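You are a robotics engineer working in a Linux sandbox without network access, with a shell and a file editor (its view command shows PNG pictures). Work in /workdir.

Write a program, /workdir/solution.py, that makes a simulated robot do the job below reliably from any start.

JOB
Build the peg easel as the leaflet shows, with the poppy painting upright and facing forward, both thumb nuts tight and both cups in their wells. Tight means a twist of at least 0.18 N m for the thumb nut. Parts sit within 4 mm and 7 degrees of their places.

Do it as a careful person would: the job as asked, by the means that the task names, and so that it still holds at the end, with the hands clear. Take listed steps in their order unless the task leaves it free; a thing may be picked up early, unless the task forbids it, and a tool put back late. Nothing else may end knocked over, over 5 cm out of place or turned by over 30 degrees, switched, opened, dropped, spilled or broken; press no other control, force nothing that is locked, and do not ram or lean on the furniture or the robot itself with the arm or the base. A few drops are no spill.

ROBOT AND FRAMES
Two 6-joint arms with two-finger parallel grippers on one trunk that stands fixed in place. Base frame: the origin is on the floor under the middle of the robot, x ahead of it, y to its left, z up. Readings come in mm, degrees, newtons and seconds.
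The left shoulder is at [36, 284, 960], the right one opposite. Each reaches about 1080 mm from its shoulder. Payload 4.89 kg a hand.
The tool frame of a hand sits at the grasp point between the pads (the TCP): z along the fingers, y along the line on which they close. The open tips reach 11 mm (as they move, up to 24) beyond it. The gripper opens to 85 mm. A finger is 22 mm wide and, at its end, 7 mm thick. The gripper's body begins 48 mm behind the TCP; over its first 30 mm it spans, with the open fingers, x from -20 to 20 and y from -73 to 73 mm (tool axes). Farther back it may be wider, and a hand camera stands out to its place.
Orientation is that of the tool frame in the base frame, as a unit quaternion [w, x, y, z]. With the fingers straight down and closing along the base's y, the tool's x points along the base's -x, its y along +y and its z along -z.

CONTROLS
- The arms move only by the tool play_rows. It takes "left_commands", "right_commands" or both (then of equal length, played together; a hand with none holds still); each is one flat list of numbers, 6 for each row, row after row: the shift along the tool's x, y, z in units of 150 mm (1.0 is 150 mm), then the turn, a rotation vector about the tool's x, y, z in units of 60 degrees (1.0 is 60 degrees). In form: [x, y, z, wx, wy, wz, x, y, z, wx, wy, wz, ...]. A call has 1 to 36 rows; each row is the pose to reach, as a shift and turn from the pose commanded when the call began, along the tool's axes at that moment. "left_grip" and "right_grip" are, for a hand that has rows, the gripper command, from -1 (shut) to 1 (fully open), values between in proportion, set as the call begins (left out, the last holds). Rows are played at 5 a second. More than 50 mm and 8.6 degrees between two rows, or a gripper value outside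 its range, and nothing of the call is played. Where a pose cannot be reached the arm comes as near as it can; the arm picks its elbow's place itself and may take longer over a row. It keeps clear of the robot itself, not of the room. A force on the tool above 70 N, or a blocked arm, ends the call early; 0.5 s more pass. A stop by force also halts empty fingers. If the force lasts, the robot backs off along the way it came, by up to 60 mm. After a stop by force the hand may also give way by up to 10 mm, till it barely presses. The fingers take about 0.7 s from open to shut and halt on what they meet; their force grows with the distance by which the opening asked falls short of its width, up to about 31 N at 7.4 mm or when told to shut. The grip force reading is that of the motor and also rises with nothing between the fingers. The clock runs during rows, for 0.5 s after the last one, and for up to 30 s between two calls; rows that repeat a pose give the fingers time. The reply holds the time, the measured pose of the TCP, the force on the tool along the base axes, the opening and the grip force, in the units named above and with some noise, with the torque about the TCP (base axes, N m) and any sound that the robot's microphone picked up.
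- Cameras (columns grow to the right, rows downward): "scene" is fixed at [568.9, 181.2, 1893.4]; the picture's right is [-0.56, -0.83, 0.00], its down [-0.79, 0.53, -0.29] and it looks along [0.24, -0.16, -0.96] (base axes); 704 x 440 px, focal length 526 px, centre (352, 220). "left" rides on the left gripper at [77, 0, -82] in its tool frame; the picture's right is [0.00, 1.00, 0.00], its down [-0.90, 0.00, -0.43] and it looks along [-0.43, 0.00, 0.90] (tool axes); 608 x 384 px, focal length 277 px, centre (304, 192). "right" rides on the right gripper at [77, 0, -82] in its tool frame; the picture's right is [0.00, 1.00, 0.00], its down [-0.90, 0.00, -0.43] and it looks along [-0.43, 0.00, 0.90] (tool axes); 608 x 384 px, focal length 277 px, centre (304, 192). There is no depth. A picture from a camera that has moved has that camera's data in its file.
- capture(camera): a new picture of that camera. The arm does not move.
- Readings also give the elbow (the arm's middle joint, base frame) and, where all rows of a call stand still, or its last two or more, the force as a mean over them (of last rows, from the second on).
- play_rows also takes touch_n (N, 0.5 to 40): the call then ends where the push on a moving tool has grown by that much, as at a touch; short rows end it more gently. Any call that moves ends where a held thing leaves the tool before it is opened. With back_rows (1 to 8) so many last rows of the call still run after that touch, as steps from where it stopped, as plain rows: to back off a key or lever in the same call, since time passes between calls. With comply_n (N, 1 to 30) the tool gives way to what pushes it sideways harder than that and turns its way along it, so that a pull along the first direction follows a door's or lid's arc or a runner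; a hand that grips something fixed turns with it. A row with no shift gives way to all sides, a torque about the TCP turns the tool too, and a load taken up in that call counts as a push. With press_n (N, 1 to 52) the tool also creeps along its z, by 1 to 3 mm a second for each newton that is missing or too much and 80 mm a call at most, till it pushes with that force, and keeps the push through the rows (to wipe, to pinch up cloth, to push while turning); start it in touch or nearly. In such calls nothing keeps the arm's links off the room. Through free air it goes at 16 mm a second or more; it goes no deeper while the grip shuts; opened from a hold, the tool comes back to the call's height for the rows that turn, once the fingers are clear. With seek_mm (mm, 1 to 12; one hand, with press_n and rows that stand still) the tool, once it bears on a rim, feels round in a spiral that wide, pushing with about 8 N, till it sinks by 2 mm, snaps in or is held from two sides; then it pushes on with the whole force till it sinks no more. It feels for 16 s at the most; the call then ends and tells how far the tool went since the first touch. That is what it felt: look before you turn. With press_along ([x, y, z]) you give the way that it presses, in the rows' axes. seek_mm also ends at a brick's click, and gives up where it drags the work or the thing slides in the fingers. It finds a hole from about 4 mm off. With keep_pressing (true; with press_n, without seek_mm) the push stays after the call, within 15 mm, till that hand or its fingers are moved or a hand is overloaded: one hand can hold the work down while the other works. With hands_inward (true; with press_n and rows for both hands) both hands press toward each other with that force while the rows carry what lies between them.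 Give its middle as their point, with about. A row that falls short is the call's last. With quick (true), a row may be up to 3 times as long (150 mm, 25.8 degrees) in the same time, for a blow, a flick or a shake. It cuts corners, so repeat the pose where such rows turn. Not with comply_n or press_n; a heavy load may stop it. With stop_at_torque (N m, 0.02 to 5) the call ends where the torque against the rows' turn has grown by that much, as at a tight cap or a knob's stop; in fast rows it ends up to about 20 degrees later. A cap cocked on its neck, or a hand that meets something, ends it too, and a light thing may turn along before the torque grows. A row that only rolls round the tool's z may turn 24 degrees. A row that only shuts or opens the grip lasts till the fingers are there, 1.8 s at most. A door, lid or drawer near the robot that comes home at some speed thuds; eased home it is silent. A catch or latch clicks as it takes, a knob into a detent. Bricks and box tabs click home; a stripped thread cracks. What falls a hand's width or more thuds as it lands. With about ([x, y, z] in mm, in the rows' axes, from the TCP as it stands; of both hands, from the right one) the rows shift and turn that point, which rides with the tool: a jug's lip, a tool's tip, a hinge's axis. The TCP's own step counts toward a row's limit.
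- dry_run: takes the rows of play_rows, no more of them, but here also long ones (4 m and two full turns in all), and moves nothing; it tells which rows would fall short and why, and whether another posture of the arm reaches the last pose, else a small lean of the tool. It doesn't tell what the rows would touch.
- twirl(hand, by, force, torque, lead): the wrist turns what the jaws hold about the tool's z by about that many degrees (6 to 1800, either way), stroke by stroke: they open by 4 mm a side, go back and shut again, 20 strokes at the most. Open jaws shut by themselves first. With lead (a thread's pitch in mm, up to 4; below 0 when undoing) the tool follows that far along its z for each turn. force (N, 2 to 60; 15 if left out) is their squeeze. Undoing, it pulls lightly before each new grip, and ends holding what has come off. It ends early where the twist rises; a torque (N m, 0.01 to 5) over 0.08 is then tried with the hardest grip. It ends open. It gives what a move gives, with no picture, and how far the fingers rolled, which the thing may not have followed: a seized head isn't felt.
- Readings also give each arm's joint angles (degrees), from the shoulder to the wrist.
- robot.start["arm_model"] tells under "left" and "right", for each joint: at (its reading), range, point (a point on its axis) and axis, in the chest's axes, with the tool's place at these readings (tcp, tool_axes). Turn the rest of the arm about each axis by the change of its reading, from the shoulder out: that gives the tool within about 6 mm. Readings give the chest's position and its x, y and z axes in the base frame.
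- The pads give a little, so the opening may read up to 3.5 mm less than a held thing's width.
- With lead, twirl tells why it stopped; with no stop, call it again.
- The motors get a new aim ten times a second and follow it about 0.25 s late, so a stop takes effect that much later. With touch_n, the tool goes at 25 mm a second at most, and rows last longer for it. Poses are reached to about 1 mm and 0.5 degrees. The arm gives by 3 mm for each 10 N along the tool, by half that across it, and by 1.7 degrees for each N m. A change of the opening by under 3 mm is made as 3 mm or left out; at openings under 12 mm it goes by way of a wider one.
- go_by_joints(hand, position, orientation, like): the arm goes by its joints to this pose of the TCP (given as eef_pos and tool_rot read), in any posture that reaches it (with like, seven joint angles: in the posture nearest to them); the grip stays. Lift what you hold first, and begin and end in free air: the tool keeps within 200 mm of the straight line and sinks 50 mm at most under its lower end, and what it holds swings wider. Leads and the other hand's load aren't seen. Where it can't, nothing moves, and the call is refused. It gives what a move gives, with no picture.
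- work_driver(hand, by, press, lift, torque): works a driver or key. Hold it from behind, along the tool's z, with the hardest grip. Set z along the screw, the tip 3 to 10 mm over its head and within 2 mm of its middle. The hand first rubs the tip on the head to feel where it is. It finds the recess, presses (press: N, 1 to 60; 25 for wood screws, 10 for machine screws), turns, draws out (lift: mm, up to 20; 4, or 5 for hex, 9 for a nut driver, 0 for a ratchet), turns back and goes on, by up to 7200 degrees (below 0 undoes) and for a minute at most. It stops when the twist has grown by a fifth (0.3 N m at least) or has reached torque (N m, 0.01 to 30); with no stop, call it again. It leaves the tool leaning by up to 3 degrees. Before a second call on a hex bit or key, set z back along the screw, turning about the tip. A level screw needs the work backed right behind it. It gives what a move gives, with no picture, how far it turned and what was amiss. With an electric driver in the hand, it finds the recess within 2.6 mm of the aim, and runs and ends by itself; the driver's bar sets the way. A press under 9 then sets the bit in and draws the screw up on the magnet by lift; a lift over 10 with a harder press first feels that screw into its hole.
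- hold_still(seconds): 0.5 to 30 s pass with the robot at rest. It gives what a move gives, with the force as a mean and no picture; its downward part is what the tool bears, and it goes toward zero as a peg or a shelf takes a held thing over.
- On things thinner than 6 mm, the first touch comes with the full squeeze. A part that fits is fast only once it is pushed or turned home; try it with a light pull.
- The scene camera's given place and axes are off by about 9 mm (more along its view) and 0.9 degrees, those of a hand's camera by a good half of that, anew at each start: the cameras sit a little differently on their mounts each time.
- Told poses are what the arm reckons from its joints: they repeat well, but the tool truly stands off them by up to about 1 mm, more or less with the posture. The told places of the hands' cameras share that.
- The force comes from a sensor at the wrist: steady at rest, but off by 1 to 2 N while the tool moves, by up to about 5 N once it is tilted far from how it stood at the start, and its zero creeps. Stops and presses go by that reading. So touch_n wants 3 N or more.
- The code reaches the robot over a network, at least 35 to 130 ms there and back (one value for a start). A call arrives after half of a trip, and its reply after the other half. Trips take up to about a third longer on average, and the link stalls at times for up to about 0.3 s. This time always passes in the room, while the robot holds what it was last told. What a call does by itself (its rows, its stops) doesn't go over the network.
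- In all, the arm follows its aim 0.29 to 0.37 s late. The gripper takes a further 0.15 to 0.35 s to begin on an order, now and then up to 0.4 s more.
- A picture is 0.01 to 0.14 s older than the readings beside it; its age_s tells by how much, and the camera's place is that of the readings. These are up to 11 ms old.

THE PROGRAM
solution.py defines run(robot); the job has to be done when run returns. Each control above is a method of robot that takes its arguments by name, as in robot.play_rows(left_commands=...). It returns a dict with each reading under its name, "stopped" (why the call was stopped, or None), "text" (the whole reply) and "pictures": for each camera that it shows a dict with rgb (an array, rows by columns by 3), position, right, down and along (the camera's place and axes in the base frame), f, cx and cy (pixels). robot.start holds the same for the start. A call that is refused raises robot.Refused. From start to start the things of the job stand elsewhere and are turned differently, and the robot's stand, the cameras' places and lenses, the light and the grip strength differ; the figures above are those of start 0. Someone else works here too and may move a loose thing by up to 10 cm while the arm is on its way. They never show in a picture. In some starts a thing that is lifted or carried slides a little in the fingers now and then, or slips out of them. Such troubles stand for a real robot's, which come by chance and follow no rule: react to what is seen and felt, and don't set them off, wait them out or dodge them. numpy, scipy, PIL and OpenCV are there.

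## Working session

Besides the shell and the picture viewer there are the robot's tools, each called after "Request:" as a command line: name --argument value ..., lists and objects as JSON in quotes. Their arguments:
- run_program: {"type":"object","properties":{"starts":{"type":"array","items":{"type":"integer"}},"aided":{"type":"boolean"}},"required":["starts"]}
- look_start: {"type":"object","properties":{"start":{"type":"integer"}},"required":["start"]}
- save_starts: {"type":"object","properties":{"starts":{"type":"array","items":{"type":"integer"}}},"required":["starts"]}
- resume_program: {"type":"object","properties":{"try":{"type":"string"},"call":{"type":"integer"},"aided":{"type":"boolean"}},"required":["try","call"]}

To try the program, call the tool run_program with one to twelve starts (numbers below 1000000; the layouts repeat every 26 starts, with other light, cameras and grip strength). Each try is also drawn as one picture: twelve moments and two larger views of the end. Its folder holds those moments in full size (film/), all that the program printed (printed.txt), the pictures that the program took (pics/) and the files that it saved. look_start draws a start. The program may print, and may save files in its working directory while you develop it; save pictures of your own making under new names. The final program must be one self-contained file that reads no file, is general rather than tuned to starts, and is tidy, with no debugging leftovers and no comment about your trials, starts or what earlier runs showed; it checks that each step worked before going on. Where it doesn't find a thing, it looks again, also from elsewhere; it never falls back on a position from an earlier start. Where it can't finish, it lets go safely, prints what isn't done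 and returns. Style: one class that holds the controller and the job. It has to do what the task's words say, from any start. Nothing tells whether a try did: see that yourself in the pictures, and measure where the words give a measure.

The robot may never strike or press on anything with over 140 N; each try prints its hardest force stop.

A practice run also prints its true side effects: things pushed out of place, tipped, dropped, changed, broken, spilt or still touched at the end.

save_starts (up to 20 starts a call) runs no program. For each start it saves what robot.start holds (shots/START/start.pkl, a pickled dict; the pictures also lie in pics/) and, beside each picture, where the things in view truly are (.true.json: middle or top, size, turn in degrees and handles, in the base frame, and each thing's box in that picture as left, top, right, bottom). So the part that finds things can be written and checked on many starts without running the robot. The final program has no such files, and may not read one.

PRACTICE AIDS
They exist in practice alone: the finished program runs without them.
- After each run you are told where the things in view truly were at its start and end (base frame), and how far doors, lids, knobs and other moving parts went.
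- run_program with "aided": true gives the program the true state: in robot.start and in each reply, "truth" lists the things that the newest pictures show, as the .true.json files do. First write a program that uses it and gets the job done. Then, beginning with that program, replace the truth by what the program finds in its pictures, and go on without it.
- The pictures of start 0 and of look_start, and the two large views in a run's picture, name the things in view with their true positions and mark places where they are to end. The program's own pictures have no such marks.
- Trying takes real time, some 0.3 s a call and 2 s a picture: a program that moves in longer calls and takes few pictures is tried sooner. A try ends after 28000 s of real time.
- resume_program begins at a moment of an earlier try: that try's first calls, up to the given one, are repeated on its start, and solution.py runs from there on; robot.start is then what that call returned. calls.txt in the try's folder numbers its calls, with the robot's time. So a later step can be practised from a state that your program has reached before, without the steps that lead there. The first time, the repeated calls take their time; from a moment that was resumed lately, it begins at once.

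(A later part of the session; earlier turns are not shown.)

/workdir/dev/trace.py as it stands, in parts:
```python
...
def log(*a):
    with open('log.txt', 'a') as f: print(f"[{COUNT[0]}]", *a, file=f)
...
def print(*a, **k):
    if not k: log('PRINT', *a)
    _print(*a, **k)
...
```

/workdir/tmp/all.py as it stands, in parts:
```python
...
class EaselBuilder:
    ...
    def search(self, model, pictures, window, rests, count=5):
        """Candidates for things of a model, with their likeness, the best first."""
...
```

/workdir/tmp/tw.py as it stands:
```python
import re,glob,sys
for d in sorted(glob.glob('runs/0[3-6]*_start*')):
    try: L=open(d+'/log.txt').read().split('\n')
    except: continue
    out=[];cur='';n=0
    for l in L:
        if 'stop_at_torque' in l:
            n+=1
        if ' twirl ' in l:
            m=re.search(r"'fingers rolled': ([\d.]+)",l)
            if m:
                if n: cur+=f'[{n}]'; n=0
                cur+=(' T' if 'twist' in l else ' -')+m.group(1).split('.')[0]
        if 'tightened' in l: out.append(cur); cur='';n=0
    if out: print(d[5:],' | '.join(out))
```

Request:
run_program --starts '[1001,2002,48,2011,2012,2013,2014,2015,2016,2017,2018,2019]' --aided true

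```text
start 1001: the program ran to its end; ended at 1858 s after 877 calls; force stops 0; side effects: none; picture: runs/062_start1001/film.png
truly, at the start (base frame, mm): easel base middle [830.0, 65.0, 770.0], turned -85.0 degrees; easel upright middle [813.0, 305.0, 754.0], turned -90.0 degrees; easel peg middle [732.0, 390.0, 754.0], turned -36.0 degrees; dipper cup middle [649.0, 430.0, 759.0], turned 38.0 degrees; easel upright middle [813.0, 249.0, 754.0], turned -90.0 degrees; easel peg middle [710.0, 473.0, 754.0], turned -17.0 degrees; dipper cup middle [661.0, -168.0, 761.0], turned -178.0 degrees; canvas ledge middle [804.0, -114.0, 760.0], turned -1.0 degrees; poppy field painting middle [800.0, -298.0, 811.0], turned 179.0 degrees; top canvas holder middle [847.0, -205.0, 757.0], turned -1.0 degrees; head rail middle [850.0, 365.0, 754.0], turned 0.0 degrees; thumb nut middle [820.0, 429.0, 753.0], turned -176.0 degrees; thumb nut middle [858.0, 491.0, 747.0], turned 138.0 degrees; upright parts board middle [810.0, 345.0, 758.0], turned -90.0 degrees; ledge parts board middle [802.0, -203.0, 753.0], turned -91.0 degrees
truly, at the end (base frame, mm): easel base middle [758.0, 91.0, 770.0], turned 99.0 degrees; easel upright middle [713.0, 145.0, 892.0], turned 99.0 degrees; dipper cup middle [842.0, 59.0, 775.0], turned 65.0 degrees; dipper cup middle [828.0, 149.0, 775.0], turned 85.0 degrees; canvas ledge middle [745.0, 89.0, 838.0], turned 99.0 degrees; poppy field painting middle [736.0, 88.0, 908.0], turned 99.0 degrees; top canvas holder middle [717.0, 85.0, 973.0], turned 99.0 degrees; head rail middle [698.0, 81.0, 1002.0], turned -81.0 degrees; thumb nut middle [706.0, 23.0, 1017.0], turned 93.0 degrees; thumb nut middle [687.0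, 141.0, 1017.0], turned -41.0 degrees
The easel is built.

start 2002: the program ran to its end; ended at 1864 s after 904 calls; force stops 0; side effects: none; picture: runs/062_start2002/film.png
truly, at the start (base frame, mm): easel base middle [813.0, -14.0, 770.0], turned 0.0 degrees; easel upright middle [863.0, 205.0, 754.0], turned -90.0 degrees; easel peg middle [776.0, 379.0, 762.0], turned 1.0 degrees; dipper cup middle [703.0, 284.0, 759.0], turned 102.0 degrees; easel upright middle [863.0, 149.0, 754.0], turned -90.0 degrees; easel peg middle [819.0, 416.0, 748.0], turned 96.0 degrees; dipper cup middle [699.0, -348.0, 759.0], turned 149.0 degrees; canvas ledge middle [861.0, -203.0, 760.0], turned -1.0 degrees; poppy field painting middle [857.0, -387.0, 811.0], turned 179.0 degrees; top canvas holder middle [904.0, -294.0, 757.0], turned -1.0 degrees; head rail middle [900.0, 265.0, 754.0], turned 0.0 degrees; thumb nut middle [947.0, 404.0, 747.0], turned 102.0 degrees; thumb nut middle [882.0, 384.0, 747.0], turned 45.0 degrees; upright parts board middle [860.0, 245.0, 758.0], turned -90.0 degrees
truly, at the end (base frame, mm): easel base middle [798.0, -7.0, 770.0], turned 89.0 degrees; easel upright middle [765.0, 53.0, 892.0], turned 88.0 degrees; dipper cup middle [878.0, 36.0, 775.0], turned 178.0 degrees; easel upright middle [762.0, -66.0, 892.0], turned 88.0 degrees; dipper cup middle [876.0, -54.0, 775.0], turned 74.0 degrees; canvas ledge middle [785.0, -7.0, 838.0], turned 89.0 degrees; poppy field painting middle [777.0, -8.0, 908.0], turned 89.0 degrees; top canvas holder middle [757.0, -6.0, 973.0], turned 89.0 degrees; head rail middle [739.0, -6.0, 1002.0], turned -91.0 degrees; thumb nut middle [739.0, 54.0, 1017.0],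 turned -61.0 degrees; thumb nut middle [736.0, -66.0, 1017.0], turned -76.0 degrees
The easel is built.

start 48: the program ran to its end; ended at 2146 s after 1016 calls; force stops 0; side effects: none; picture: runs/062_start48/film.png
truly, at the start (base frame, mm): easel base middle [835.0, -72.0, 770.0], turned -93.0 degrees; easel upright middle [813.0, 155.0, 754.0], turned -90.0 degrees; easel peg middle [779.0, 334.0, 762.0], turned 174.0 degrees; dipper cup middle [652.0, 260.0, 759.0], turned 14.0 degrees; easel upright middle [813.0, 99.0, 754.0], turned -90.0 degrees; easel peg middle [905.0, 249.0, 756.0], turned -172.0 degrees; dipper cup middle [661.0, -366.0, 761.0], turned 100.0 degrees; canvas ledge middle [792.0, -260.0, 760.0], turned 3.0 degrees; poppy field painting middle [803.0, -444.0, 811.0], turned -177.0 degrees; top canvas holder middle [842.0, -347.0, 757.0], turned 3.0 degrees; head rail middle [850.0, 215.0, 754.0], turned 0.0 degrees; thumb nut middle [800.0, 264.0, 753.0], turned -52.0 degrees; thumb nut middle [854.0, 344.0, 747.0], turned 162.0 degrees; ledge parts board middle [797.0, -349.0, 753.0], turned -87.0 degrees; upright parts board middle [810.0, 195.0, 758.0], turned -90.0 degrees
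truly, at the end (base frame, mm): easel base middle [759.0, -59.0, 770.0], turned 81.0 degrees; easel upright middle [733.0, 6.0, 892.0], turned 81.0 degrees; dipper cup middle [844.0, -27.0, 775.0], turned 82.0 degrees; easel upright middle [715.0, -113.0, 892.0], turned 81.0 degrees; dipper cup middle [830.0, -116.0, 775.0], turned 40.0 degrees; canvas ledge middle [746.0, -57.0, 838.0], turned 81.0 degrees; poppy field painting middle [737.0, -55.0, 908.0], turned 82.0 degrees; top canvas holder middle [717.0, -52.0, 973.0], turned 82.0 degrees; head rail middle [699.0, -50.0, 1002.0], turned -99.0 degrees; thumb nut middle [688.0, -109.0, 1017.0], turned -143.0 degrees; thumb nut middle [706.0, 10.0, 1017.0], turned -35.0 degrees; ledge parts board middle [797.0, -349.0, 753.0], turned -87.0 degrees
The easel is built.

start 2011: the program ran to its end; ended at 2216 s after 1054 calls; force stops 0; side effects: none; picture: runs/062_start2011/film.png
truly, at the start (base frame, mm): easel base middle [847.0, -71.0, 770.0], turned -91.0 degrees; easel upright middle [813.0, 155.0, 754.0], turned -90.0 degrees; easel peg middle [896.0, 334.0, 762.0], turned -146.0 degrees; dipper cup middle [705.0, 220.0, 761.0], turned -90.0 degrees; easel upright middle [813.0, 99.0, 754.0], turned -90.0 degrees; easel peg middle [893.0, 247.0, 754.0], turned -87.0 degrees; dipper cup middle [683.0, -320.0, 761.0], turned 179.0 degrees; canvas ledge middle [792.0, -252.0, 760.0], turned -1.0 degrees; poppy field painting middle [790.0, -436.0, 811.0], turned 179.0 degrees; top canvas holder middle [836.0, -342.0, 757.0], turned -1.0 degrees; head rail middle [650.0, 272.0, 752.0], turned 82.0 degrees; thumb nut middle [823.0, 253.0, 753.0], turned -112.0 degrees;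 thumb nut middle [843.0, 341.0, 747.0], turned -82.0 degrees; ledge parts board middle [791.0, -341.0, 753.0], turned -91.0 degrees
truly, at the end (base frame, mm): easel base middle [758.0, -62.0, 770.0], turned 81.0 degrees; easel upright middle [732.0, 2.0, 892.0], turned 81.0 degrees; dipper cup middle [843.0, -29.0, 775.0], turned 156.0 degrees; easel upright middle [714.0, -116.0, 892.0], turned 81.0 degrees; dipper cup middle [829.0, -118.0, 775.0], turned 123.0 degrees; canvas ledge middle [745.0, -60.0, 838.0], turned 82.0 degrees; poppy field painting middle [736.0, -59.0, 908.0], turned 81.0 degrees; top canvas holder middle [717.0, -56.0, 973.0], turned 81.0 degrees; head rail middle [699.0, -53.0, 1002.0], turned -99.0 degrees; thumb nut middle [688.0, -112.0, 1017.0], turned 125.0 degrees; thumb nut middle [706.0, 6.0, 1017.0], turned 83.0 degrees; ledge parts board middle [791.0, -341.0, 753.0], turned -91.0 degrees
Setback: the painting cannot be made out.
Setback: the holder has left the fingers.
The easel is built.

start 2012: the program ran to its end; ended at 1890 s after 949 calls; force stops 0; side effects: none; picture: runs/062_start2012/film.png
truly, at the start (base frame, mm): easel base middle [876.0, -24.0, 770.0], turned -4.0 degrees; easel upright middle [863.0, 205.0, 754.0], turned -90.0 degrees; easel peg middle [824.0, 331.0, 754.0], turned -88.0 degrees; dipper cup middle [713.0, 259.0, 761.0], turned -78.0 degrees; easel upright middle [863.0, 149.0, 754.0], turned -90.0 degrees; easel peg middle [883.0, 391.0, 762.0], turned 128.0 degrees; dipper cup middle [721.0, -272.0, 761.0], turned 81.0 degrees; canvas ledge middle [859.0, -198.0, 760.0], turned 2.0 degrees; poppy field painting middle [864.0, -382.0, 811.0], turned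 -178.0 degrees; top canvas holder middle [906.0, -287.0, 757.0], turned 2.0 degrees; head rail middle [900.0, 265.0, 754.0], turned 0.0 degrees; thumb nut middle [968.0, 384.0, 747.0], turned -79.0 degrees; thumb nut middle [760.0, 382.0, 750.0], turned 139.0 degrees; upright parts board middle [860.0, 245.0, 758.0], turned -90.0 degrees
truly, at the end (base frame, mm): easel base middle [799.0, -7.0, 770.0], turned 87.0 degrees; easel upright middle [766.0, 54.0, 892.0], turned 87.0 degrees; dipper cup middle [880.0, 34.0, 775.0], turned 175.0 degrees; easel upright middle [760.0, -65.0, 892.0], turned 86.0 degrees; dipper cup middle [874.0, -56.0, 775.0], turned 18.0 degrees; canvas ledge middle [786.0, -7.0, 838.0], turned 87.0 degrees; poppy field painting middle [777.0, -7.0, 908.0], turned 87.0 degrees; top canvas holder middle [757.0, -5.0, 973.0], turned 87.0 degrees; head rail middle [738.0, -5.0, 1002.0], turned -93.0 degrees; thumb nut middle [740.0, 55.0, 1017.0], turned -168.0 degrees; thumb nut middle [734.0, -64.0, 1017.0], turned -62.0 degrees
The easel is built.

start 2013: the program ran to its end; ended at 1868 s after 928 calls; force stops 0; side effects: none; picture: runs/062_start2013/film.png
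truly, at the start (base frame, mm): easel base middle [832.0, -27.0, 770.0], turned -90.0 degrees; easel upright middle [813.0, 205.0, 754.0], turned -90.0 degrees; easel peg middle [870.0, 305.0, 754.0], turned -79.0 degrees; dipper cup middle [690.0, 269.0, 761.0], turned -143.0 degrees; easel upright middle [813.0, 149.0, 754.0], turned -90.0 degrees; easel peg middle [845.0, 368.0, 754.0], turned -111.0 degrees; dipper cup middle [692.0, -294.0, 761.0], turned 56.0 degrees; canvas ledge middle [781.0, -213.0, 760.0], turned 6.0 degrees; poppy field painting middle [800.0, -396.0, 811.0], turned -174.0 degrees; top canvas holder middle [835.0, -298.0, 757.0], turned 6.0 degrees; head rail middle [850.0, 265.0, 754.0], turned 0.0 degrees; thumb nut middle [702.0, 327.0, 753.0], turned -106.0 degrees; thumb nut middle [915.0, 383.0, 750.0], turned -51.0 degrees; upright parts board middle [810.0, 245.0, 758.0], turned -90.0 degrees; ledge parts board middle [790.0, -301.0, 753.0], turned -84.0 degrees
truly, at the end (base frame, mm): easel base middle [761.0, -9.0, 770.0], turned 87.0 degrees; easel upright middle [729.0, 52.0, 892.0], turned 87.0 degrees; dipper cup middle [843.0, 30.0, 775.0], turned -85.0 degrees; easel upright middle [722.0, -67.0, 892.0], turned 87.0 degrees; dipper cup middle [837.0, -59.0, 775.0], turned -9.0 degrees; canvas ledge middle [748.0, -8.0, 838.0], turned 87.0 degrees; poppy field painting middle [739.0, -7.0, 908.0], turned 87.0 degrees; top canvas holder middle [719.0, -7.0, 973.0], turned 87.0 degrees; head rail middle [701.0, -5.0, 1002.0], turned -94.0 degrees; thumb nut middle [695.0, -65.0, 1017.0], turned 88.0 degrees; thumb nut middle [702.0, 54.0, 1017.0], turned 111.0 degrees; ledge parts board middle [790.0, -301.0, 753.0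], turned -84.0 degrees
The easel is built.

start 2014: the program ran to its end; ended at 2033 s after 901 calls; force stops 0; side effects: none; picture: runs/062_start2014/film.png
truly, at the start (base frame, mm): easel base middle [876.0, -131.0, 770.0], turned 9.0 degrees; easel upright middle [926.0, 102.0, 754.0], turned -87.0 degrees; easel peg middle [920.0, 219.0, 754.0], turned -106.0 degrees; dipper cup middle [815.0, 162.0, 761.0], turned -87.0 degrees; easel upright middle [929.0, 46.0, 754.0], turned -87.0 degrees; easel peg middle [780.0, 203.0, 754.0], turned 103.0 degrees; dipper cup middle [784.0, -401.0, 761.0], turned 95.0 degrees; canvas ledge middle [920.0, -313.0, 760.0], turned 1.0 degrees; poppy field painting middle [924.0, -497.0, 811.0], turned -179.0 degrees; top canvas holder middle [920.0, -397.0, 757.0], turned -1.0 degrees; head rail middle [960.0, 164.0, 754.0], turned 3.0 degrees; thumb nut middle [797.0, 261.0, 753.0], turned 3.0 degrees; thumb nut middle [927.0, 279.0, 750.0], turned 69.0 degrees
truly, at the end (base frame, mm): easel base middle [827.0, -122.0, 770.0], turned 76.0 degrees; dipper cup middle [815.0, 162.0, 761.0], turned -87.0 degrees; easel upright middle [807.0, -56.0, 892.0], turned 76.0 degrees; dipper cup middle [784.0, -401.0, 761.0], turned 95.0 degrees; canvas ledge middle [814.0, -119.0, 838.0], turned 76.0 degrees; poppy field painting middle [805.0, -117.0, 908.0], turned 76.0 degrees; top canvas holder middle [787.0, -112.0, 973.0], turned 77.0 degrees; head rail middle [770.0, -109.0, 1003.0], turned -104.0 degrees; thumb nut middle [840.0, -194.0, 750.0], turned -31.0 degrees; thumb nut middle [927.0, 279.0, 750.0], turned 69.0 degrees
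Setback: the left arm was stopped: stopped in row 1 (right hand): the held thing left the tool; the commanded pose is now the measured one.
Setback: the right arm was stopped: stopped in row 5 (right hand): the held thing left the tool; the commanded pose is now the measured one.
Setback: the nut has left the fingers.
Setback: the right arm was stopped: stopped in row 13 (right hand): the held thing left the tool; the commanded pose is now the measured one.
Setback: no grasp can take the nut.
Setback: no grasp can take the nut.
Setback: no grasp can take the nut.
Setback: no grasp can take the nut.
Setback: no grasp can take the nut.
Cannot go on: too many setbacks.
Not done: nut, nut, cup, cup

start 2015: the program ran to its end; ended at 1781 s after 867 calls; force stops 0; side effects: none; picture: runs/062_start2015/film.png
truly, at the start (base frame, mm): easel base middle [830.0, 65.0, 770.0], turned -85.0 degrees; easel upright middle [813.0, 305.0, 754.0], turned -90.0 degrees; easel peg middle [732.0, 390.0, 754.0], turned -36.0 degrees; dipper cup middle [649.0, 430.0, 759.0], turned 38.0 degrees; easel upright middle [813.0, 249.0, 754.0], turned -90.0 degrees; easel peg middle [710.0, 473.0, 754.0], turned -17.0 degrees; dipper cup middle [661.0, -168.0, 761.0], turned -178.0 degrees; canvas ledge middle [804.0, -114.0, 760.0], turned -1.0 degrees; poppy field painting middle [800.0, -298.0, 811.0], turned 179.0 degrees; top canvas holder middle [847.0, -205.0, 757.0], turned -1.0 degrees; head rail middle [850.0, 365.0, 754.0], turned 0.0 degrees; thumb nut middle [820.0, 429.0, 753.0], turned -176.0 degrees; thumb nut middle [858.0, 491.0, 747.0], turned 138.0 degrees; ledge parts board middle [802.0, -203.0, 753.0], turned -91.0 degrees; upright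 parts board middle [810.0, 345.0, 758.0], turned -90.0 degrees
truly, at the end (base frame, mm): easel base middle [757.0, 91.0, 770.0], turned 98.0 degrees; easel upright middle [715.0, 145.0, 892.0], turned 97.0 degrees; dipper cup middle [842.0, 56.0, 775.0], turned 60.0 degrees; easel upright middle [731.0, 27.0, 892.0], turned 96.0 degrees; dipper cup middle [829.0, 146.0, 775.0], turned 99.0 degrees; canvas ledge middle [745.0, 90.0, 838.0], turned 98.0 degrees; poppy field painting middle [736.0, 88.0, 908.0], turned 98.0 degrees; top canvas holder middle [717.0, 86.0, 973.0], turned 98.0 degrees; head rail middle [698.0, 82.0, 1002.0], turned -82.0 degrees; thumb nut middle [705.0, 23.0, 1017.0], turned 92.0 degrees; thumb nut middle [689.0, 142.0, 1017.0], turned -44.0 degrees
The easel is built.

start 2016: the program ran to its end; ended at 2253 s after 1065 calls; force stops 0; side effects: none; picture: runs/062_start2016/film.png
truly, at the start (base frame, mm): easel base middle [880.0, -30.0, 770.0], turned 83.0 degrees; easel upright middle [863.0, 205.0, 754.0], turned -90.0 degrees; easel peg middle [751.0, 393.0, 762.0], turned -162.0 degrees; dipper cup middle [779.0, 271.0, 761.0], turned 105.0 degrees; easel upright middle [863.0, 149.0, 754.0], turned -90.0 degrees; easel peg middle [797.0, 391.0, 762.0], turned -82.0 degrees; dipper cup middle [799.0, -326.0, 761.0], turned -92.0 degrees; canvas ledge middle [868.0, -214.0, 760.0], turned 1.0 degrees; poppy field painting middle [871.0, -398.0, 811.0], turned -179.0 degrees; top canvas holder middle [715.0, -173.0, 755.0], turned 93.0 degrees; head rail middle [900.0, 265.0, 754.0], turned 0.0 degrees; thumb nut middle [905.0, 385.0, 747.0], turned 151.0 degrees; thumb nut middle [968.0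, 380.0, 751.0], turned 90.0 degrees; ledge parts board middle [869.0, -303.0, 753.0], turned -89.0 degrees
truly, at the end (base frame, mm): easel base middle [801.0, -4.0, 770.0], turned 87.0 degrees; easel upright middle [769.0, 58.0, 892.0], turned 86.0 degrees; dipper cup middle [882.0, 38.0, 775.0], turned -7.0 degrees; easel upright middle [762.0, -61.0, 892.0], turned 86.0 degrees; dipper cup middle [877.0, -54.0, 775.0], turned 55.0 degrees; canvas ledge middle [788.0, -2.0, 838.0], turned 87.0 degrees; poppy field painting middle [779.0, -2.0, 908.0], turned 87.0 degrees; top canvas holder middle [760.0, -2.0, 973.0], turned 86.0 degrees; head rail middle [741.0, -1.0, 1002.0], turned -93.0 degrees; thumb nut middle [736.0, -60.0, 1017.0], turned -44.0 degrees; thumb nut middle [743.0, 60.0, 1017.0], turned -81.0 degrees
Setback: the holder has left the fingers.
Setback: the left arm was stopped: stopped in row 6 (left hand): the held thing left the tool; the commanded pose is now the measured one.
Setback: the left arm was stopped: stopped in row 10 (left hand): the held thing left the tool; the commanded pose is now the measured one.
The easel is built.

start 2017: the program ran to its end; ended at 1698 s after 839 calls; force stops 0; side effects: none; picture: runs/062_start2017/film.png
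truly, at the start (base frame, mm): easel base middle [811.0, -126.0, 770.0], turned -92.0 degrees; easel upright middle [813.0, 105.0, 754.0], turned -90.0 degrees; easel peg middle [761.0, 366.0, 748.0], turned 89.0 degrees; dipper cup middle [653.0, 212.0, 759.0], turned 34.0 degrees; easel upright middle [813.0, 49.0, 754.0], turned -90.0 degrees; easel peg middle [877.0, 283.0, 762.0], turned -165.0 degrees; dipper cup middle [668.0, -422.0, 759.0], turned -154.0 degrees; canvas ledge middle [835.0, -309.0, 760.0], turned -3.0 degrees; poppy field painting middle [824.0, -492.0, 811.0], turned 177.0 degrees; top canvas holder middle [874.0, -401.0, 757.0], turned -3.0 degrees; head rail middle [850.0, 165.0, 754.0], turned 0.0 degrees; thumb nut middle [797.0, 283.0, 747.0], turned -31.0 degrees; thumb nut middle [712.0, 294.0, 747.0], turned 57.0 degrees; ledge parts board middle [829.0, -398.0, 753.0], turned -93.0 degrees; upright parts board middle [810.0, 145.0, 758.0], turned -90.0 degrees
truly, at the end (base frame, mm): easel base middle [760.0, -117.0, 770.0], turned 75.0 degrees; easel upright middle [741.0, -50.0, 892.0], turned 75.0 degrees; dipper cup middle [848.0, -93.0, 775.0], turned 2.0 degrees; easel upright middle [711.0, -166.0, 892.0], turned 75.0 degrees; dipper cup middle [825.0, -180.0, 775.0], turned 134.0 degrees; canvas ledge middle [748.0, -114.0, 838.0], turned 76.0 degrees; poppy field painting middle [739.0, -111.0, 908.0], turned 75.0 degrees; top canvas holder middle [720.0, -107.0, 973.0], turned 75.0 degrees; head rail middle [702.0, -102.0, 1002.0], turned -104.0 degrees; thumb nut middle [685.0, -159.0, 1017.0], turned -151.0 degrees; thumb nut middle [715.0, -44.0, 1017.0], turned -147.0 degrees
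The easel is built.

start 2018: the program ran to its end; ended at 2123 s after 949 calls; force stops 0; side effects: none; picture: runs/062_start2018/film.png
truly, at the start (base frame, mm): easel base middle [919.0, -130.0, 770.0], turned -90.0 degrees; easel upright middle [913.0, 105.0, 754.0], turned -90.0 degrees; easel peg middle [764.0, 290.0, 762.0], turned -35.0 degrees; dipper cup middle [805.0, 170.0, 761.0], turned -90.0 degrees; easel upright middle [913.0, 49.0, 754.0], turned -90.0 degrees; easel peg middle [889.0, 287.0, 762.0], turned 15.0 degrees; dipper cup middle [765.0, -309.0, 759.0], turned 117.0 degrees; canvas ledge middle [922.0, -303.0, 760.0], turned 3.0 degrees; poppy field painting middle [931.0, -487.0, 811.0], turned -177.0 degrees; top canvas holder middle [971.0, -391.0, 757.0], turned 3.0 degrees; head rail middle [950.0, 165.0, 754.0], turned 0.0 degrees; thumb nut middle [809.0, 222.0, 753.0], turned -52.0 degrees; thumb nut middle [952.0, 293.0, 747.0], turned -143.0 degrees
truly, at the end (base frame, mm): easel base middle [828.0, -114.0, 770.0], turned 76.0 degrees; easel upright middle [808.0, -48.0, 892.0], turned 76.0 degrees; dipper cup middle [915.0, -89.0, 775.0], turned 1.0 degrees; easel upright middle [780.0, -164.0, 892.0], turned 76.0 degrees; dipper cup middle [894.0, -176.0, 775.0], turned 36.0 degrees; canvas ledge middle [815.0, -111.0, 838.0], turned 76.0 degrees; poppy field painting middle [807.0, -108.0, 908.0], turned 76.0 degrees; top canvas holder middle [787.0, -105.0, 973.0], turned 76.0 degrees; head rail middle [769.0, -100.0, 1002.0], turned -104.0 degrees; thumb nut middle [754.0, -158.0, 1017.0], turned 44.0 degrees; thumb nut middle [782.0, -42.0, 1017.0], turned 12.0 degrees
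Setback: the ledge has left the fingers.
Setback: the ledge has left the fingers.
The easel is built.

start 2019: the program ran to its end; ended at 2175 s after 1038 calls; force stops 0; side effects: none; picture: runs/062_start2019/film.png
truly, at the start (base frame, mm): easel base middle [779.0, -72.0, 770.0], turned -93.0 degrees; easel upright middle [813.0, 155.0, 754.0], turned -90.0 degrees; easel peg middle [686.0, 268.0, 754.0], turned -18.0 degrees; dipper cup middle [705.0, 220.0, 761.0], turned -90.0 degrees; easel upright middle [813.0, 99.0, 754.0], turned -90.0 degrees; easel peg middle [771.0, 278.0, 754.0], turned -131.0 degrees; dipper cup middle [685.0, -361.0, 761.0], turned -54.0 degrees; canvas ledge middle [740.0, -248.0, 760.0], turned 172.0 degrees; poppy field painting middle [810.0, -450.0, 811.0], turned -180.0 degrees; top canvas holder middle [809.0, -340.0, 757.0], turned 3.0 degrees; head rail middle [850.0, 215.0, 754.0], turned 0.0 degrees; thumb nut middle [679.0, 339.0, 747.0], turned -85.0 degrees; thumb nut middle [865.0, 340.0, 747.0], turned -43.0 degrees; ledge parts board middle [810.0, -355.0, 753.0], turned -90.0 degrees; upright parts board middle [810.0, 195.0, 758.0], turned -90.0 degrees
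truly, at the end (base frame, mm): easel base middle [759.0, -57.0, 770.0], turned 82.0 degrees; easel upright middle [732.0, 7.0, 892.0], turned 82.0 degrees; dipper cup middle [842.0, -22.0, 775.0], turned 156.0 degrees; easel upright middle [716.0, -111.0, 892.0], turned 81.0 degrees; dipper cup middle [830.0, -112.0, 775.0], turned -136.0 degrees; canvas ledge middle [746.0, -55.0, 838.0], turned 82.0 degrees; poppy field painting middle [737.0, -54.0, 908.0], turned 82.0 degrees; top canvas holder middle [718.0, -51.0, 973.0], turned 83.0 degrees; head rail middle [700.0, -48.0, 1002.0], turned -98.0 degrees; thumb nut middle [691.0, -108.0, 1017.0], turned 73.0 degrees; thumb nut middle [706.0, 10.0, 1017.0], turned 121.0 degrees; ledge parts board middle [810.0, -355.0, 753.0], turned -90.0 degrees
Setback: the peg is no longer where it was.
The easel is built.
```

```bash
cd /workdir; grep -h VERDICT runs/062_*/log.txt | cut -c1-170; python3 tmp/tw.py | grep ^062; grep -vE "pegs |fit base|grip2|grip like" runs/062_start2014/log.txt | sed -n '/=== install rail/,$p' | cut -c1-210 | head -90
```

```text
[876] VERDICT OK upr 0.9 | upr 1.0 | peg 0.5 | peg 0.9 | led 0.7 | pai 1.1 | hol 0.6 | rai 2.2 | nut 1.0 | nut 0.7 | cup 0.6 | cup 1.4
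[903] VERDICT OK upr 1.3 | upr 0.5 | peg 1.2 | peg 1.3 | led 0.6 | pai 1.5 | hol 0.5 | rai 0.5 | nut 0.8 | nut 1.7 | cup 0.7 | cup 1.0
[1053] VERDICT OK upr 1.0 | upr 0.3 | peg 0.9 | peg 1.4 | led 0.7 | pai 1.1 | hol 0.6 | rai 1.1 | nut 0.6 | nut 1.0 | cup 0.9 | cup 0.9
[948] VERDICT OK upr 1.3 | upr 0.7 | peg 0.8 | peg 1.0 | led 0.9 | pai 1.4 | hol 0.9 | rai 2.7 | nut 0.4 | nut 1.2 | cup 1.0 | cup 0.3
[927] VERDICT OK upr 0.8 | upr 0.7 | peg 2.0 | peg 1.0 | led 0.7 | pai 1.2 | hol 0.9 | rai 1.7 | nut 1.3 | nut 0.5 | cup 1.0 | cup 2.2
[900] VERDICT FAILED upr 0.8 | upr 0.5 | peg 0.4 | peg 2.3 | led 0.9 | pai 1.4 | hol 0.4 | rai 1.4 | nut UNSEEN | nut UNSEEN | cup UNSEEN | cup UNSEEN
[866] VERDICT OK upr 1.3 | upr 0.6 | peg 2.5 | peg 0.9 | led 0.9 | pai 0.6 | hol 1.2 | rai 1.3 | nut 0.8 | nut 1.6 | cup 1.7 | cup 0.7
[1064] VERDICT OK upr 0.3 | upr 1.3 | peg 1.7 | peg 0.4 | led 1.5 | pai 1.2 | hol 0.4 | rai 1.5 | nut 0.7 | nut 1.0 | cup 1.0 | cup 1.2
[838] VERDICT OK upr 0.6 | upr 0.6 | peg 1.2 | peg 1.5 | led 0.5 | pai 0.8 | hol 0.8 | rai 1.4 | nut 0.2 | nut 1.3 | cup 1.1 | cup 1.0
[948] VERDICT OK upr 0.8 | upr 0.7 | peg 1.5 | peg 1.3 | led 0.9 | pai 1.0 | hol 1.4 | rai 2.1 | nut 0.9 | nut 1.3 | cup 1.0 | cup 0.3
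[1037] VERDICT OK upr 0.6 | upr 0.6 | peg 0.7 | peg 0.8 | led 0.7 | pai 1.0 | hol 0.5 | rai 1.3 | nut 1.6 | nut 1.0 | cup 0.7 | cup 1.7
[1015] VERDICT OK upr 0.7 | upr 0.3 | peg 0.7 | peg 1.4 | led 0.7 | pai 1.3 | hol 1.4 | rai 2.1 | nut 0.7 | nut 1.4 | cup 0.6 | cup 0.5
062_start1001 [7] T40 | [7] T40
062_start2002 [7] T13 | [7] T8
062_start2011 [7] T53 | [7] T0
062_start2012 [7] T0 | [7] T0
062_start2013 [7] T1 | [7] T8
062_start2015 [7] T0 | [7] T9
062_start2016 [7] T7 | [7] T0
062_start2017 [7] T18 | [7] T0
062_start2018 [7] T27 | [7] T0
062_start2019 [7] T0 | [7] T58
062_start48 [7] T35 | [7] T27
[603] === install rail t 1246.5 real 1543
[608] inspect left rail [959.57 163.39 753.13] yaw -177.3 tilt 0.2 like 0.92 2
[608] grasp left rail cost 2.5 open 38 tip [-1.75  0.    5.35] z [-0.26  0.   -0.97] x [ 0.97  0.   -0.26] 
[612]   last look rail [0.96 0.89 0.95] points 157
[614]     l  {'touch_n': 6} pos [956.8 163.3 774.1] F [-0.2  0.6  0.9] T [-0.09  0.03 -0.03] gap 38.0  
[615]     l  {'left_grip': -1.0} pos [956.7 163.4 774.1] F [0.  0.7 0.6] T [-0.12  0.06 -0.03] gap 23.9  
[640]   aligned [-0.11  0.05  0.89  0.96 -0.18 -0.19]
[641]     l  {'touch_n': 5} pos [ 762.9 -102.9 1044.1] F [-0.2 -0.5 -0.2] T [ 0.08  0.   -0.01] gap 23.9  
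[641]   left 23.0
[643]   entered True 23.2
[644]     l  {'touch_n': 6} pos [ 766.9 -104.3 1022.5] F [-0.7  0.1  0.9] T [-0.04 -0.01 -0.02] gap 23.9 stopped in row 9 (left hand): TOUCH 
[644]   left 1.8
[652] EXAMINED rail like 0.79 height -0.2 miss [0.5 0.7] lean 0.6 HOME
[652]     TRUE head rail [770.0, -109.0, 1003.0] -104.0 12 on mast [ -0.3  -0.2 248.4]
[652] === install nut t 1331.9 real 1628
[659] inspect left nut [796.75 260.85 752.73] yaw 0.6 tilt 1.3 like 0.9 3
[659] grasp right nut cost 11.3 open 40 tip [-3.   0.  10.3] z [-0.71  0.   -0.71] x [ 0.71  0.   -0.71] DETOUR
[665]   last look nut [0.67 0.9  0.82 0.91] points 69
[667]     r  {'touch_n': 6} pos [784.2 253.5 774.5] F [ 1.5  1.2 -1.7] T [-0.09  0.05 -0.01] gap 39.5  
[668]     r  {'right_grip': -1.0} pos [784.2 253.5 774.6] F [ 1.3  0.9 -1.1] T [-0.07  0.04 -0.01] gap 25.8  
[671]     r  {} pos [789.2 257.8 886.6] F [ 0.9  0.6 -2.1] T [ 0.01 -0.04 -0.01] gap 0.0 stopped in row 5 (right hand): the held thing left the tool 
[671] SETBACK in travel : the right arm was stopped: stopped in row 5 (right hand): the held thing left the tool; the commanded pose is now the measured one
[671] PRINT Setback: the right arm was stopped: stopped in row 5 (right hand): the held thing left the tool; the commanded pose is now the measured one.
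[683] inspect right base [ 827.43 -121.85  768.99] yaw 76.4 tilt 0.1 like 0.88 2
[683] FIND AGAIN nut [801.18 265.08 747.  ] yaw 0.0 tilt 0.0
[690]   found nut [798.65 262.38 752.87] yaw -138.8 tilt 9.2
[690] === install nut t 1443.9 real 1762
[698] inspect left nut [799.74 263.09 752.73] yaw -139.1 tilt 2.6 like 0.86 3
[698] grasp right nut cost 11.2 open 40 tip [-3.   0.   7.2] z [-0.42  0.   -0.91] x [ 0.91  0.   -0.42] DETOUR
[706]   last look nut [0.85 0.79 0.89 0.8 ] points 67
[708]     r  {'touch_n': 6} pos [793.9 260.4 776.1] F [ 0.6  1.3 -1.2] T [-0.18  0.03 -0.05] gap 39.5  
[709]     r  {'right_grip': -1.0} pos [794.7 259.9 776.4] F [ 1.4  0.6 -0.7] T [-0.12  0.06 -0.01] gap 25.8  
[718]     r  {'touch_n': 4} pos [ 844.1 -361.6  776.1] F [ 0.5  0.6 -0.2] T [-0.08  0.01 -0.02] gap 25.5 stopped in row 5 (right hand): TOUCH 
[728] inspect right nut [ 850.6  -359.78  752.85] yaw -165.0 tilt 1.9 like 0.93 3
[728] grasp right nut cost 2.0 open 40 tip [0. 0. 3.] z [ 0.  0. -1.] x [-1.  0. -0.] 
[732]   last look nut [0.91 0.93 0.92 0.9 ] points 64
[734]     r  {'touch_n': 6} pos [ 850.6 -359.9  773.1] F [-0.1 -0.1  0.3] T [ 0.01 -0.01  0.01] gap 40.3  
[735]     r  {'right_grip': -1.0} pos [ 850.6 -360.   772.9] F [-0.2 -0.2  0.2] T [ 0.01 -0.03  0.02] gap 25.5  
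[736]     r  {} pos [ 850.6 -360.   813.3] F [-0.3  0.4 -0.8] T [-0.09 -0.04 -0.01] gap 0.0 stopped in row 4 (right hand): the held thing left the tool 
[736] SETBACK in check_hold : the nut has left the fingers
[736] PRINT Setback: the nut has left the fingers.
[747] inspect right base [ 827.46 -121.89  769.19] yaw 76.4 tilt 0.1 like 0.87 2
[747] FIND AGAIN nut [ 850.56 -360.43  747.  ] yaw 0.0 tilt 0.0
[756]   found nut [ 843.99 -328.7   752.27] yaw 0.2 tilt 2.8
[756] === install nut t 1612.2 real 1931
[766] inspect right nut [ 843.47 -329.12  754.09] yaw -179.6 tilt 178.6 like 0.82 3
[766] grasp right nut cost 28.6 open 40 tip [-3.  0.  4.] z [-0.71  0.    0.71] x [-0.71  0.   -0.71] DETOUR
[769]   last look nut [0.76 0.78 0.8  0.79] points 77
[771]     r  {'touch_n': 6} pos [ 839.9 -343.   771.9] F [ 0.7  1.6 -0.5] T [-0.09  0.08 -0.01] gap 39.5  
[772]     r  {'right_grip': -1.0} pos [ 839.9 -343.4  772.5] F [1.3 1.1 1.3] T [-0.07  0.11  0.01] gap 25.5  
[775]     r  {} pos [ 858.7 -192.2  994.7] F [ 1.   0.9 -1.1] T [-0.02  0.11  0.01] gap 0.0 stopped in row 13 (right hand): the held thing left the tool heard: thud {'heard': 'thud'}
[775] SETBACK in travel : the right arm was stopped: stopped in row 13 (right hand): the held thing left the tool; the commanded pose is now the measured one
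[775] PRINT Setback: the right arm was stopped: stopped in row 13 (right hand): the held thing left the tool; the commanded pose is now the measured one.
[786] inspect right base [ 827.41 -121.82  769.03] yaw 76.3 tilt 0.1 like 0.86 2
[786] FIND AGAIN nut [ 866.77 -181.86  747.  ] yaw 0.0 tilt 0.0
[799]   found nut [ 839.95 -193.94  749.76] yaw 62.2 tilt 43.3
[799] === install nut t 1743.4 real 2109
[807] inspect right nut [ 840.02 -194.33  750.14] yaw 60.8 tilt 44.3 like 0.83 3
[807] DRAG nut [ 840.02 -194.33  750.14] yaw 60.8 tilt 44.3 None
[807] SETBACK in fetch : no grasp can take the nut
[807] PRINT Setback: no grasp can take the nut.
[817] inspect right base [ 827.43 -121.75  769.06] yaw 76.5 tilt 0.1 like 0.88 2
[817] === install nut t 1795.7 real 2162
[829] inspect right nut [ 840.07 -194.28  749.9 ] yaw 61.4 tilt 44.2 like 0.82 3
[829] DRAG nut [ 840.07 -194.28  749.9 ] yaw 61.4 tilt 44.2 None
[829] SETBACK in fetch : no grasp can take the nut
[829] PRINT Setback: no grasp can take the nut.
[839] inspect right base [ 827.46 -121.76  769.01] yaw 76.4 tilt 0.1 like 0.87 2
[839] === install nut t 1860.0 real 2227
[851] inspect right nut [ 840.1  -194.17  749.54] yaw 61.2 tilt 44.5 like 0.81 3
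[851] DRAG nut [ 840.1  -194.17  749.54] yaw 61.2 tilt 44.5 None
[851] SETBACK in fetch : no grasp can take the nut
[851] PRINT Setback: no grasp can take the nut.
[861] inspect right base [ 827.51 -121.77  769.2 ] yaw 76.4 tilt 0.1 like 0.88 2
[861] === install nut t 1922.3 real 2281
[873] inspect right nut [ 840.24 -194.39  750.06] yaw 61.6 tilt 44.3 like 0.82 3
[873] DRAG nut [ 840.24 -194.39  750.06] yaw 61.6 tilt 44.3 None
[873] SETBACK in fetch : no grasp can take the nut
[873] PRINT Setback: no grasp can take the nut.
[884] inspect right base [ 827.47 -122.    769.05] yaw 76.3 tilt 0.1 like 0.86 2
[884] === install nut t 1986.6 real 2347
[896] inspect right nut [ 840.17 -194.26  749.89] yaw 61.2 tilt 44.3 like 0.82 3
[896] DRAG nut [ 840.17 -194.26  749.89] yaw 61.2 tilt 44.3 None
[896] SETBACK in fetch : no grasp can take the nut
[896] PRINT Setback: no grasp can take the nut.
[896] PRINT Cannot go on: too many setbacks.
[900] PRINT Not done: nut, nut, cup, cup
[900] END t 2032.7 real 2388 pics 251
[900] OWN base [ 827.27 -121.9 ] 76.3 fast [False, False]
[900] VERDICT FAILED upr 0.8 | upr 0.5 | peg 0.4 | peg 2.3 | led 0.9 | pai 1.4 | hol 0.4 | rai 1.4 | nut UNSEEN | nut UNSEEN | cup UNSEEN | cup UNSEEN
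```

```bash
cd /workdir; cat > tmp/drops.py <<'E'
import re,glob,numpy as np
n=0;runs=0
for d in sorted(glob.glob('runs/0[3-6]*_start*')):
    try: L=open(d+'/log.txt').read().split('\n')
    except: continue
    if not any(' stock ' in l for l in L): continue
    runs+=1; base=None; drop=None; out=[]
    for l in L:
        m=re.search(r'inspect \w+ base \[([^\]]*)\] yaw (\S+)',l)
        if m: base=(np.array(m.group(1).split(),float),float(m.group(2)))
        if 'SETBACK' in l and ('left the tool' in l or 'left the fingers' in l): drop=True
        m=re.search(r'found (\w+) \[([^\]]*)\]',l)
        if m and drop and base:
            p=np.array(m.group(2).split(),float); a=np.radians(base[1]); q=p-base[0]
            x,y=q[0]*np.cos(a)+q[1]*np.sin(a),-q[0]*np.sin(a)+q[1]*np.cos(a)
            out.append(m.group(1)[:3]+(f'({x:.0f},{y:.0f},{p[2]-740:.0f})' if max(abs(x),abs(y))<135 else '')); drop=None; n+=1
        if 'cannot be found' in l and 'SETBACK' in l and drop: out.append('LOST '+l.split('the ')[1][:4]); drop=None
    v=[l for l in L if 'VERDICT' in l]
    if out: print(d[5:],' '.join(out),'FAILED' if v and 'FAILED' in v[0] else '')
print(n,runs)
E
python3 tmp/drops.py
```

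```text
035_start35 hol rai 
035_start36 hol nut cup 
035_start38 nut 
035_start41 hol nut nut 
035_start46 nut 
036_start58 nut 
036_start66 upr upr 
040_start52 upr upr rai rai 
041_start59 hol nut nut nut(124,55,7) FAILED
041_start63 nut 
041_start67 peg 
041_start71 cup 
054_start59 rai nut 
054_start65 hol nut 
054_start70 upr rai 
061_start2001 pai 
061_start2007 peg 
062_start2011 hol 
062_start2014 nut nut nut(-67,-29,10) FAILED
062_start2016 hol peg peg 
062_start2018 led led 
41 83
```

View /workdir/runs/062_start2014/o0807_inspect_nut.jpg

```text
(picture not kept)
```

```bash
cd /workdir; ls; wc -l src/*.py; cat dev/build.sh; ls runs | tail -30; df -h . | tail -1
```

```text
__pycache__
dev
pics
runs
shots
solution.py
src
start0
tmp
   442 src/10_head.py
   362 src/20_arm.py
   241 src/30_see.py
   245 src/40_find.py
   198 src/50_look.py
   176 src/60_plan.py
   181 src/70_hand.py
   297 src/75_mount.py
   119 src/77_nut.py
   186 src/80_job.py
  2447 total
#!/bin/bash
# build.sh [dev files...] : joins src pieces into solution.py
cd /workdir; cat src/*.py "$@" > solution.py; python3 -m py_compile solution.py && wc -l solution.py
060_start1041
060_start1047
060_start1083
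060_start1088
060_start77
060_start78
061_start1001
061_start1027
061_start2001
061_start2002
061_start2003
061_start2004
061_start2005
061_start2006
061_start2007
061_start2008
061_start2009
061_start2010
062_start1001
062_start2002
062_start2011
062_start2012
062_start2013
062_start2014
062_start2015
062_start2016
062_start2017
062_start2018
062_start2019
062_start48
/dev/vda        252G  8.7G   73G  11% /
```

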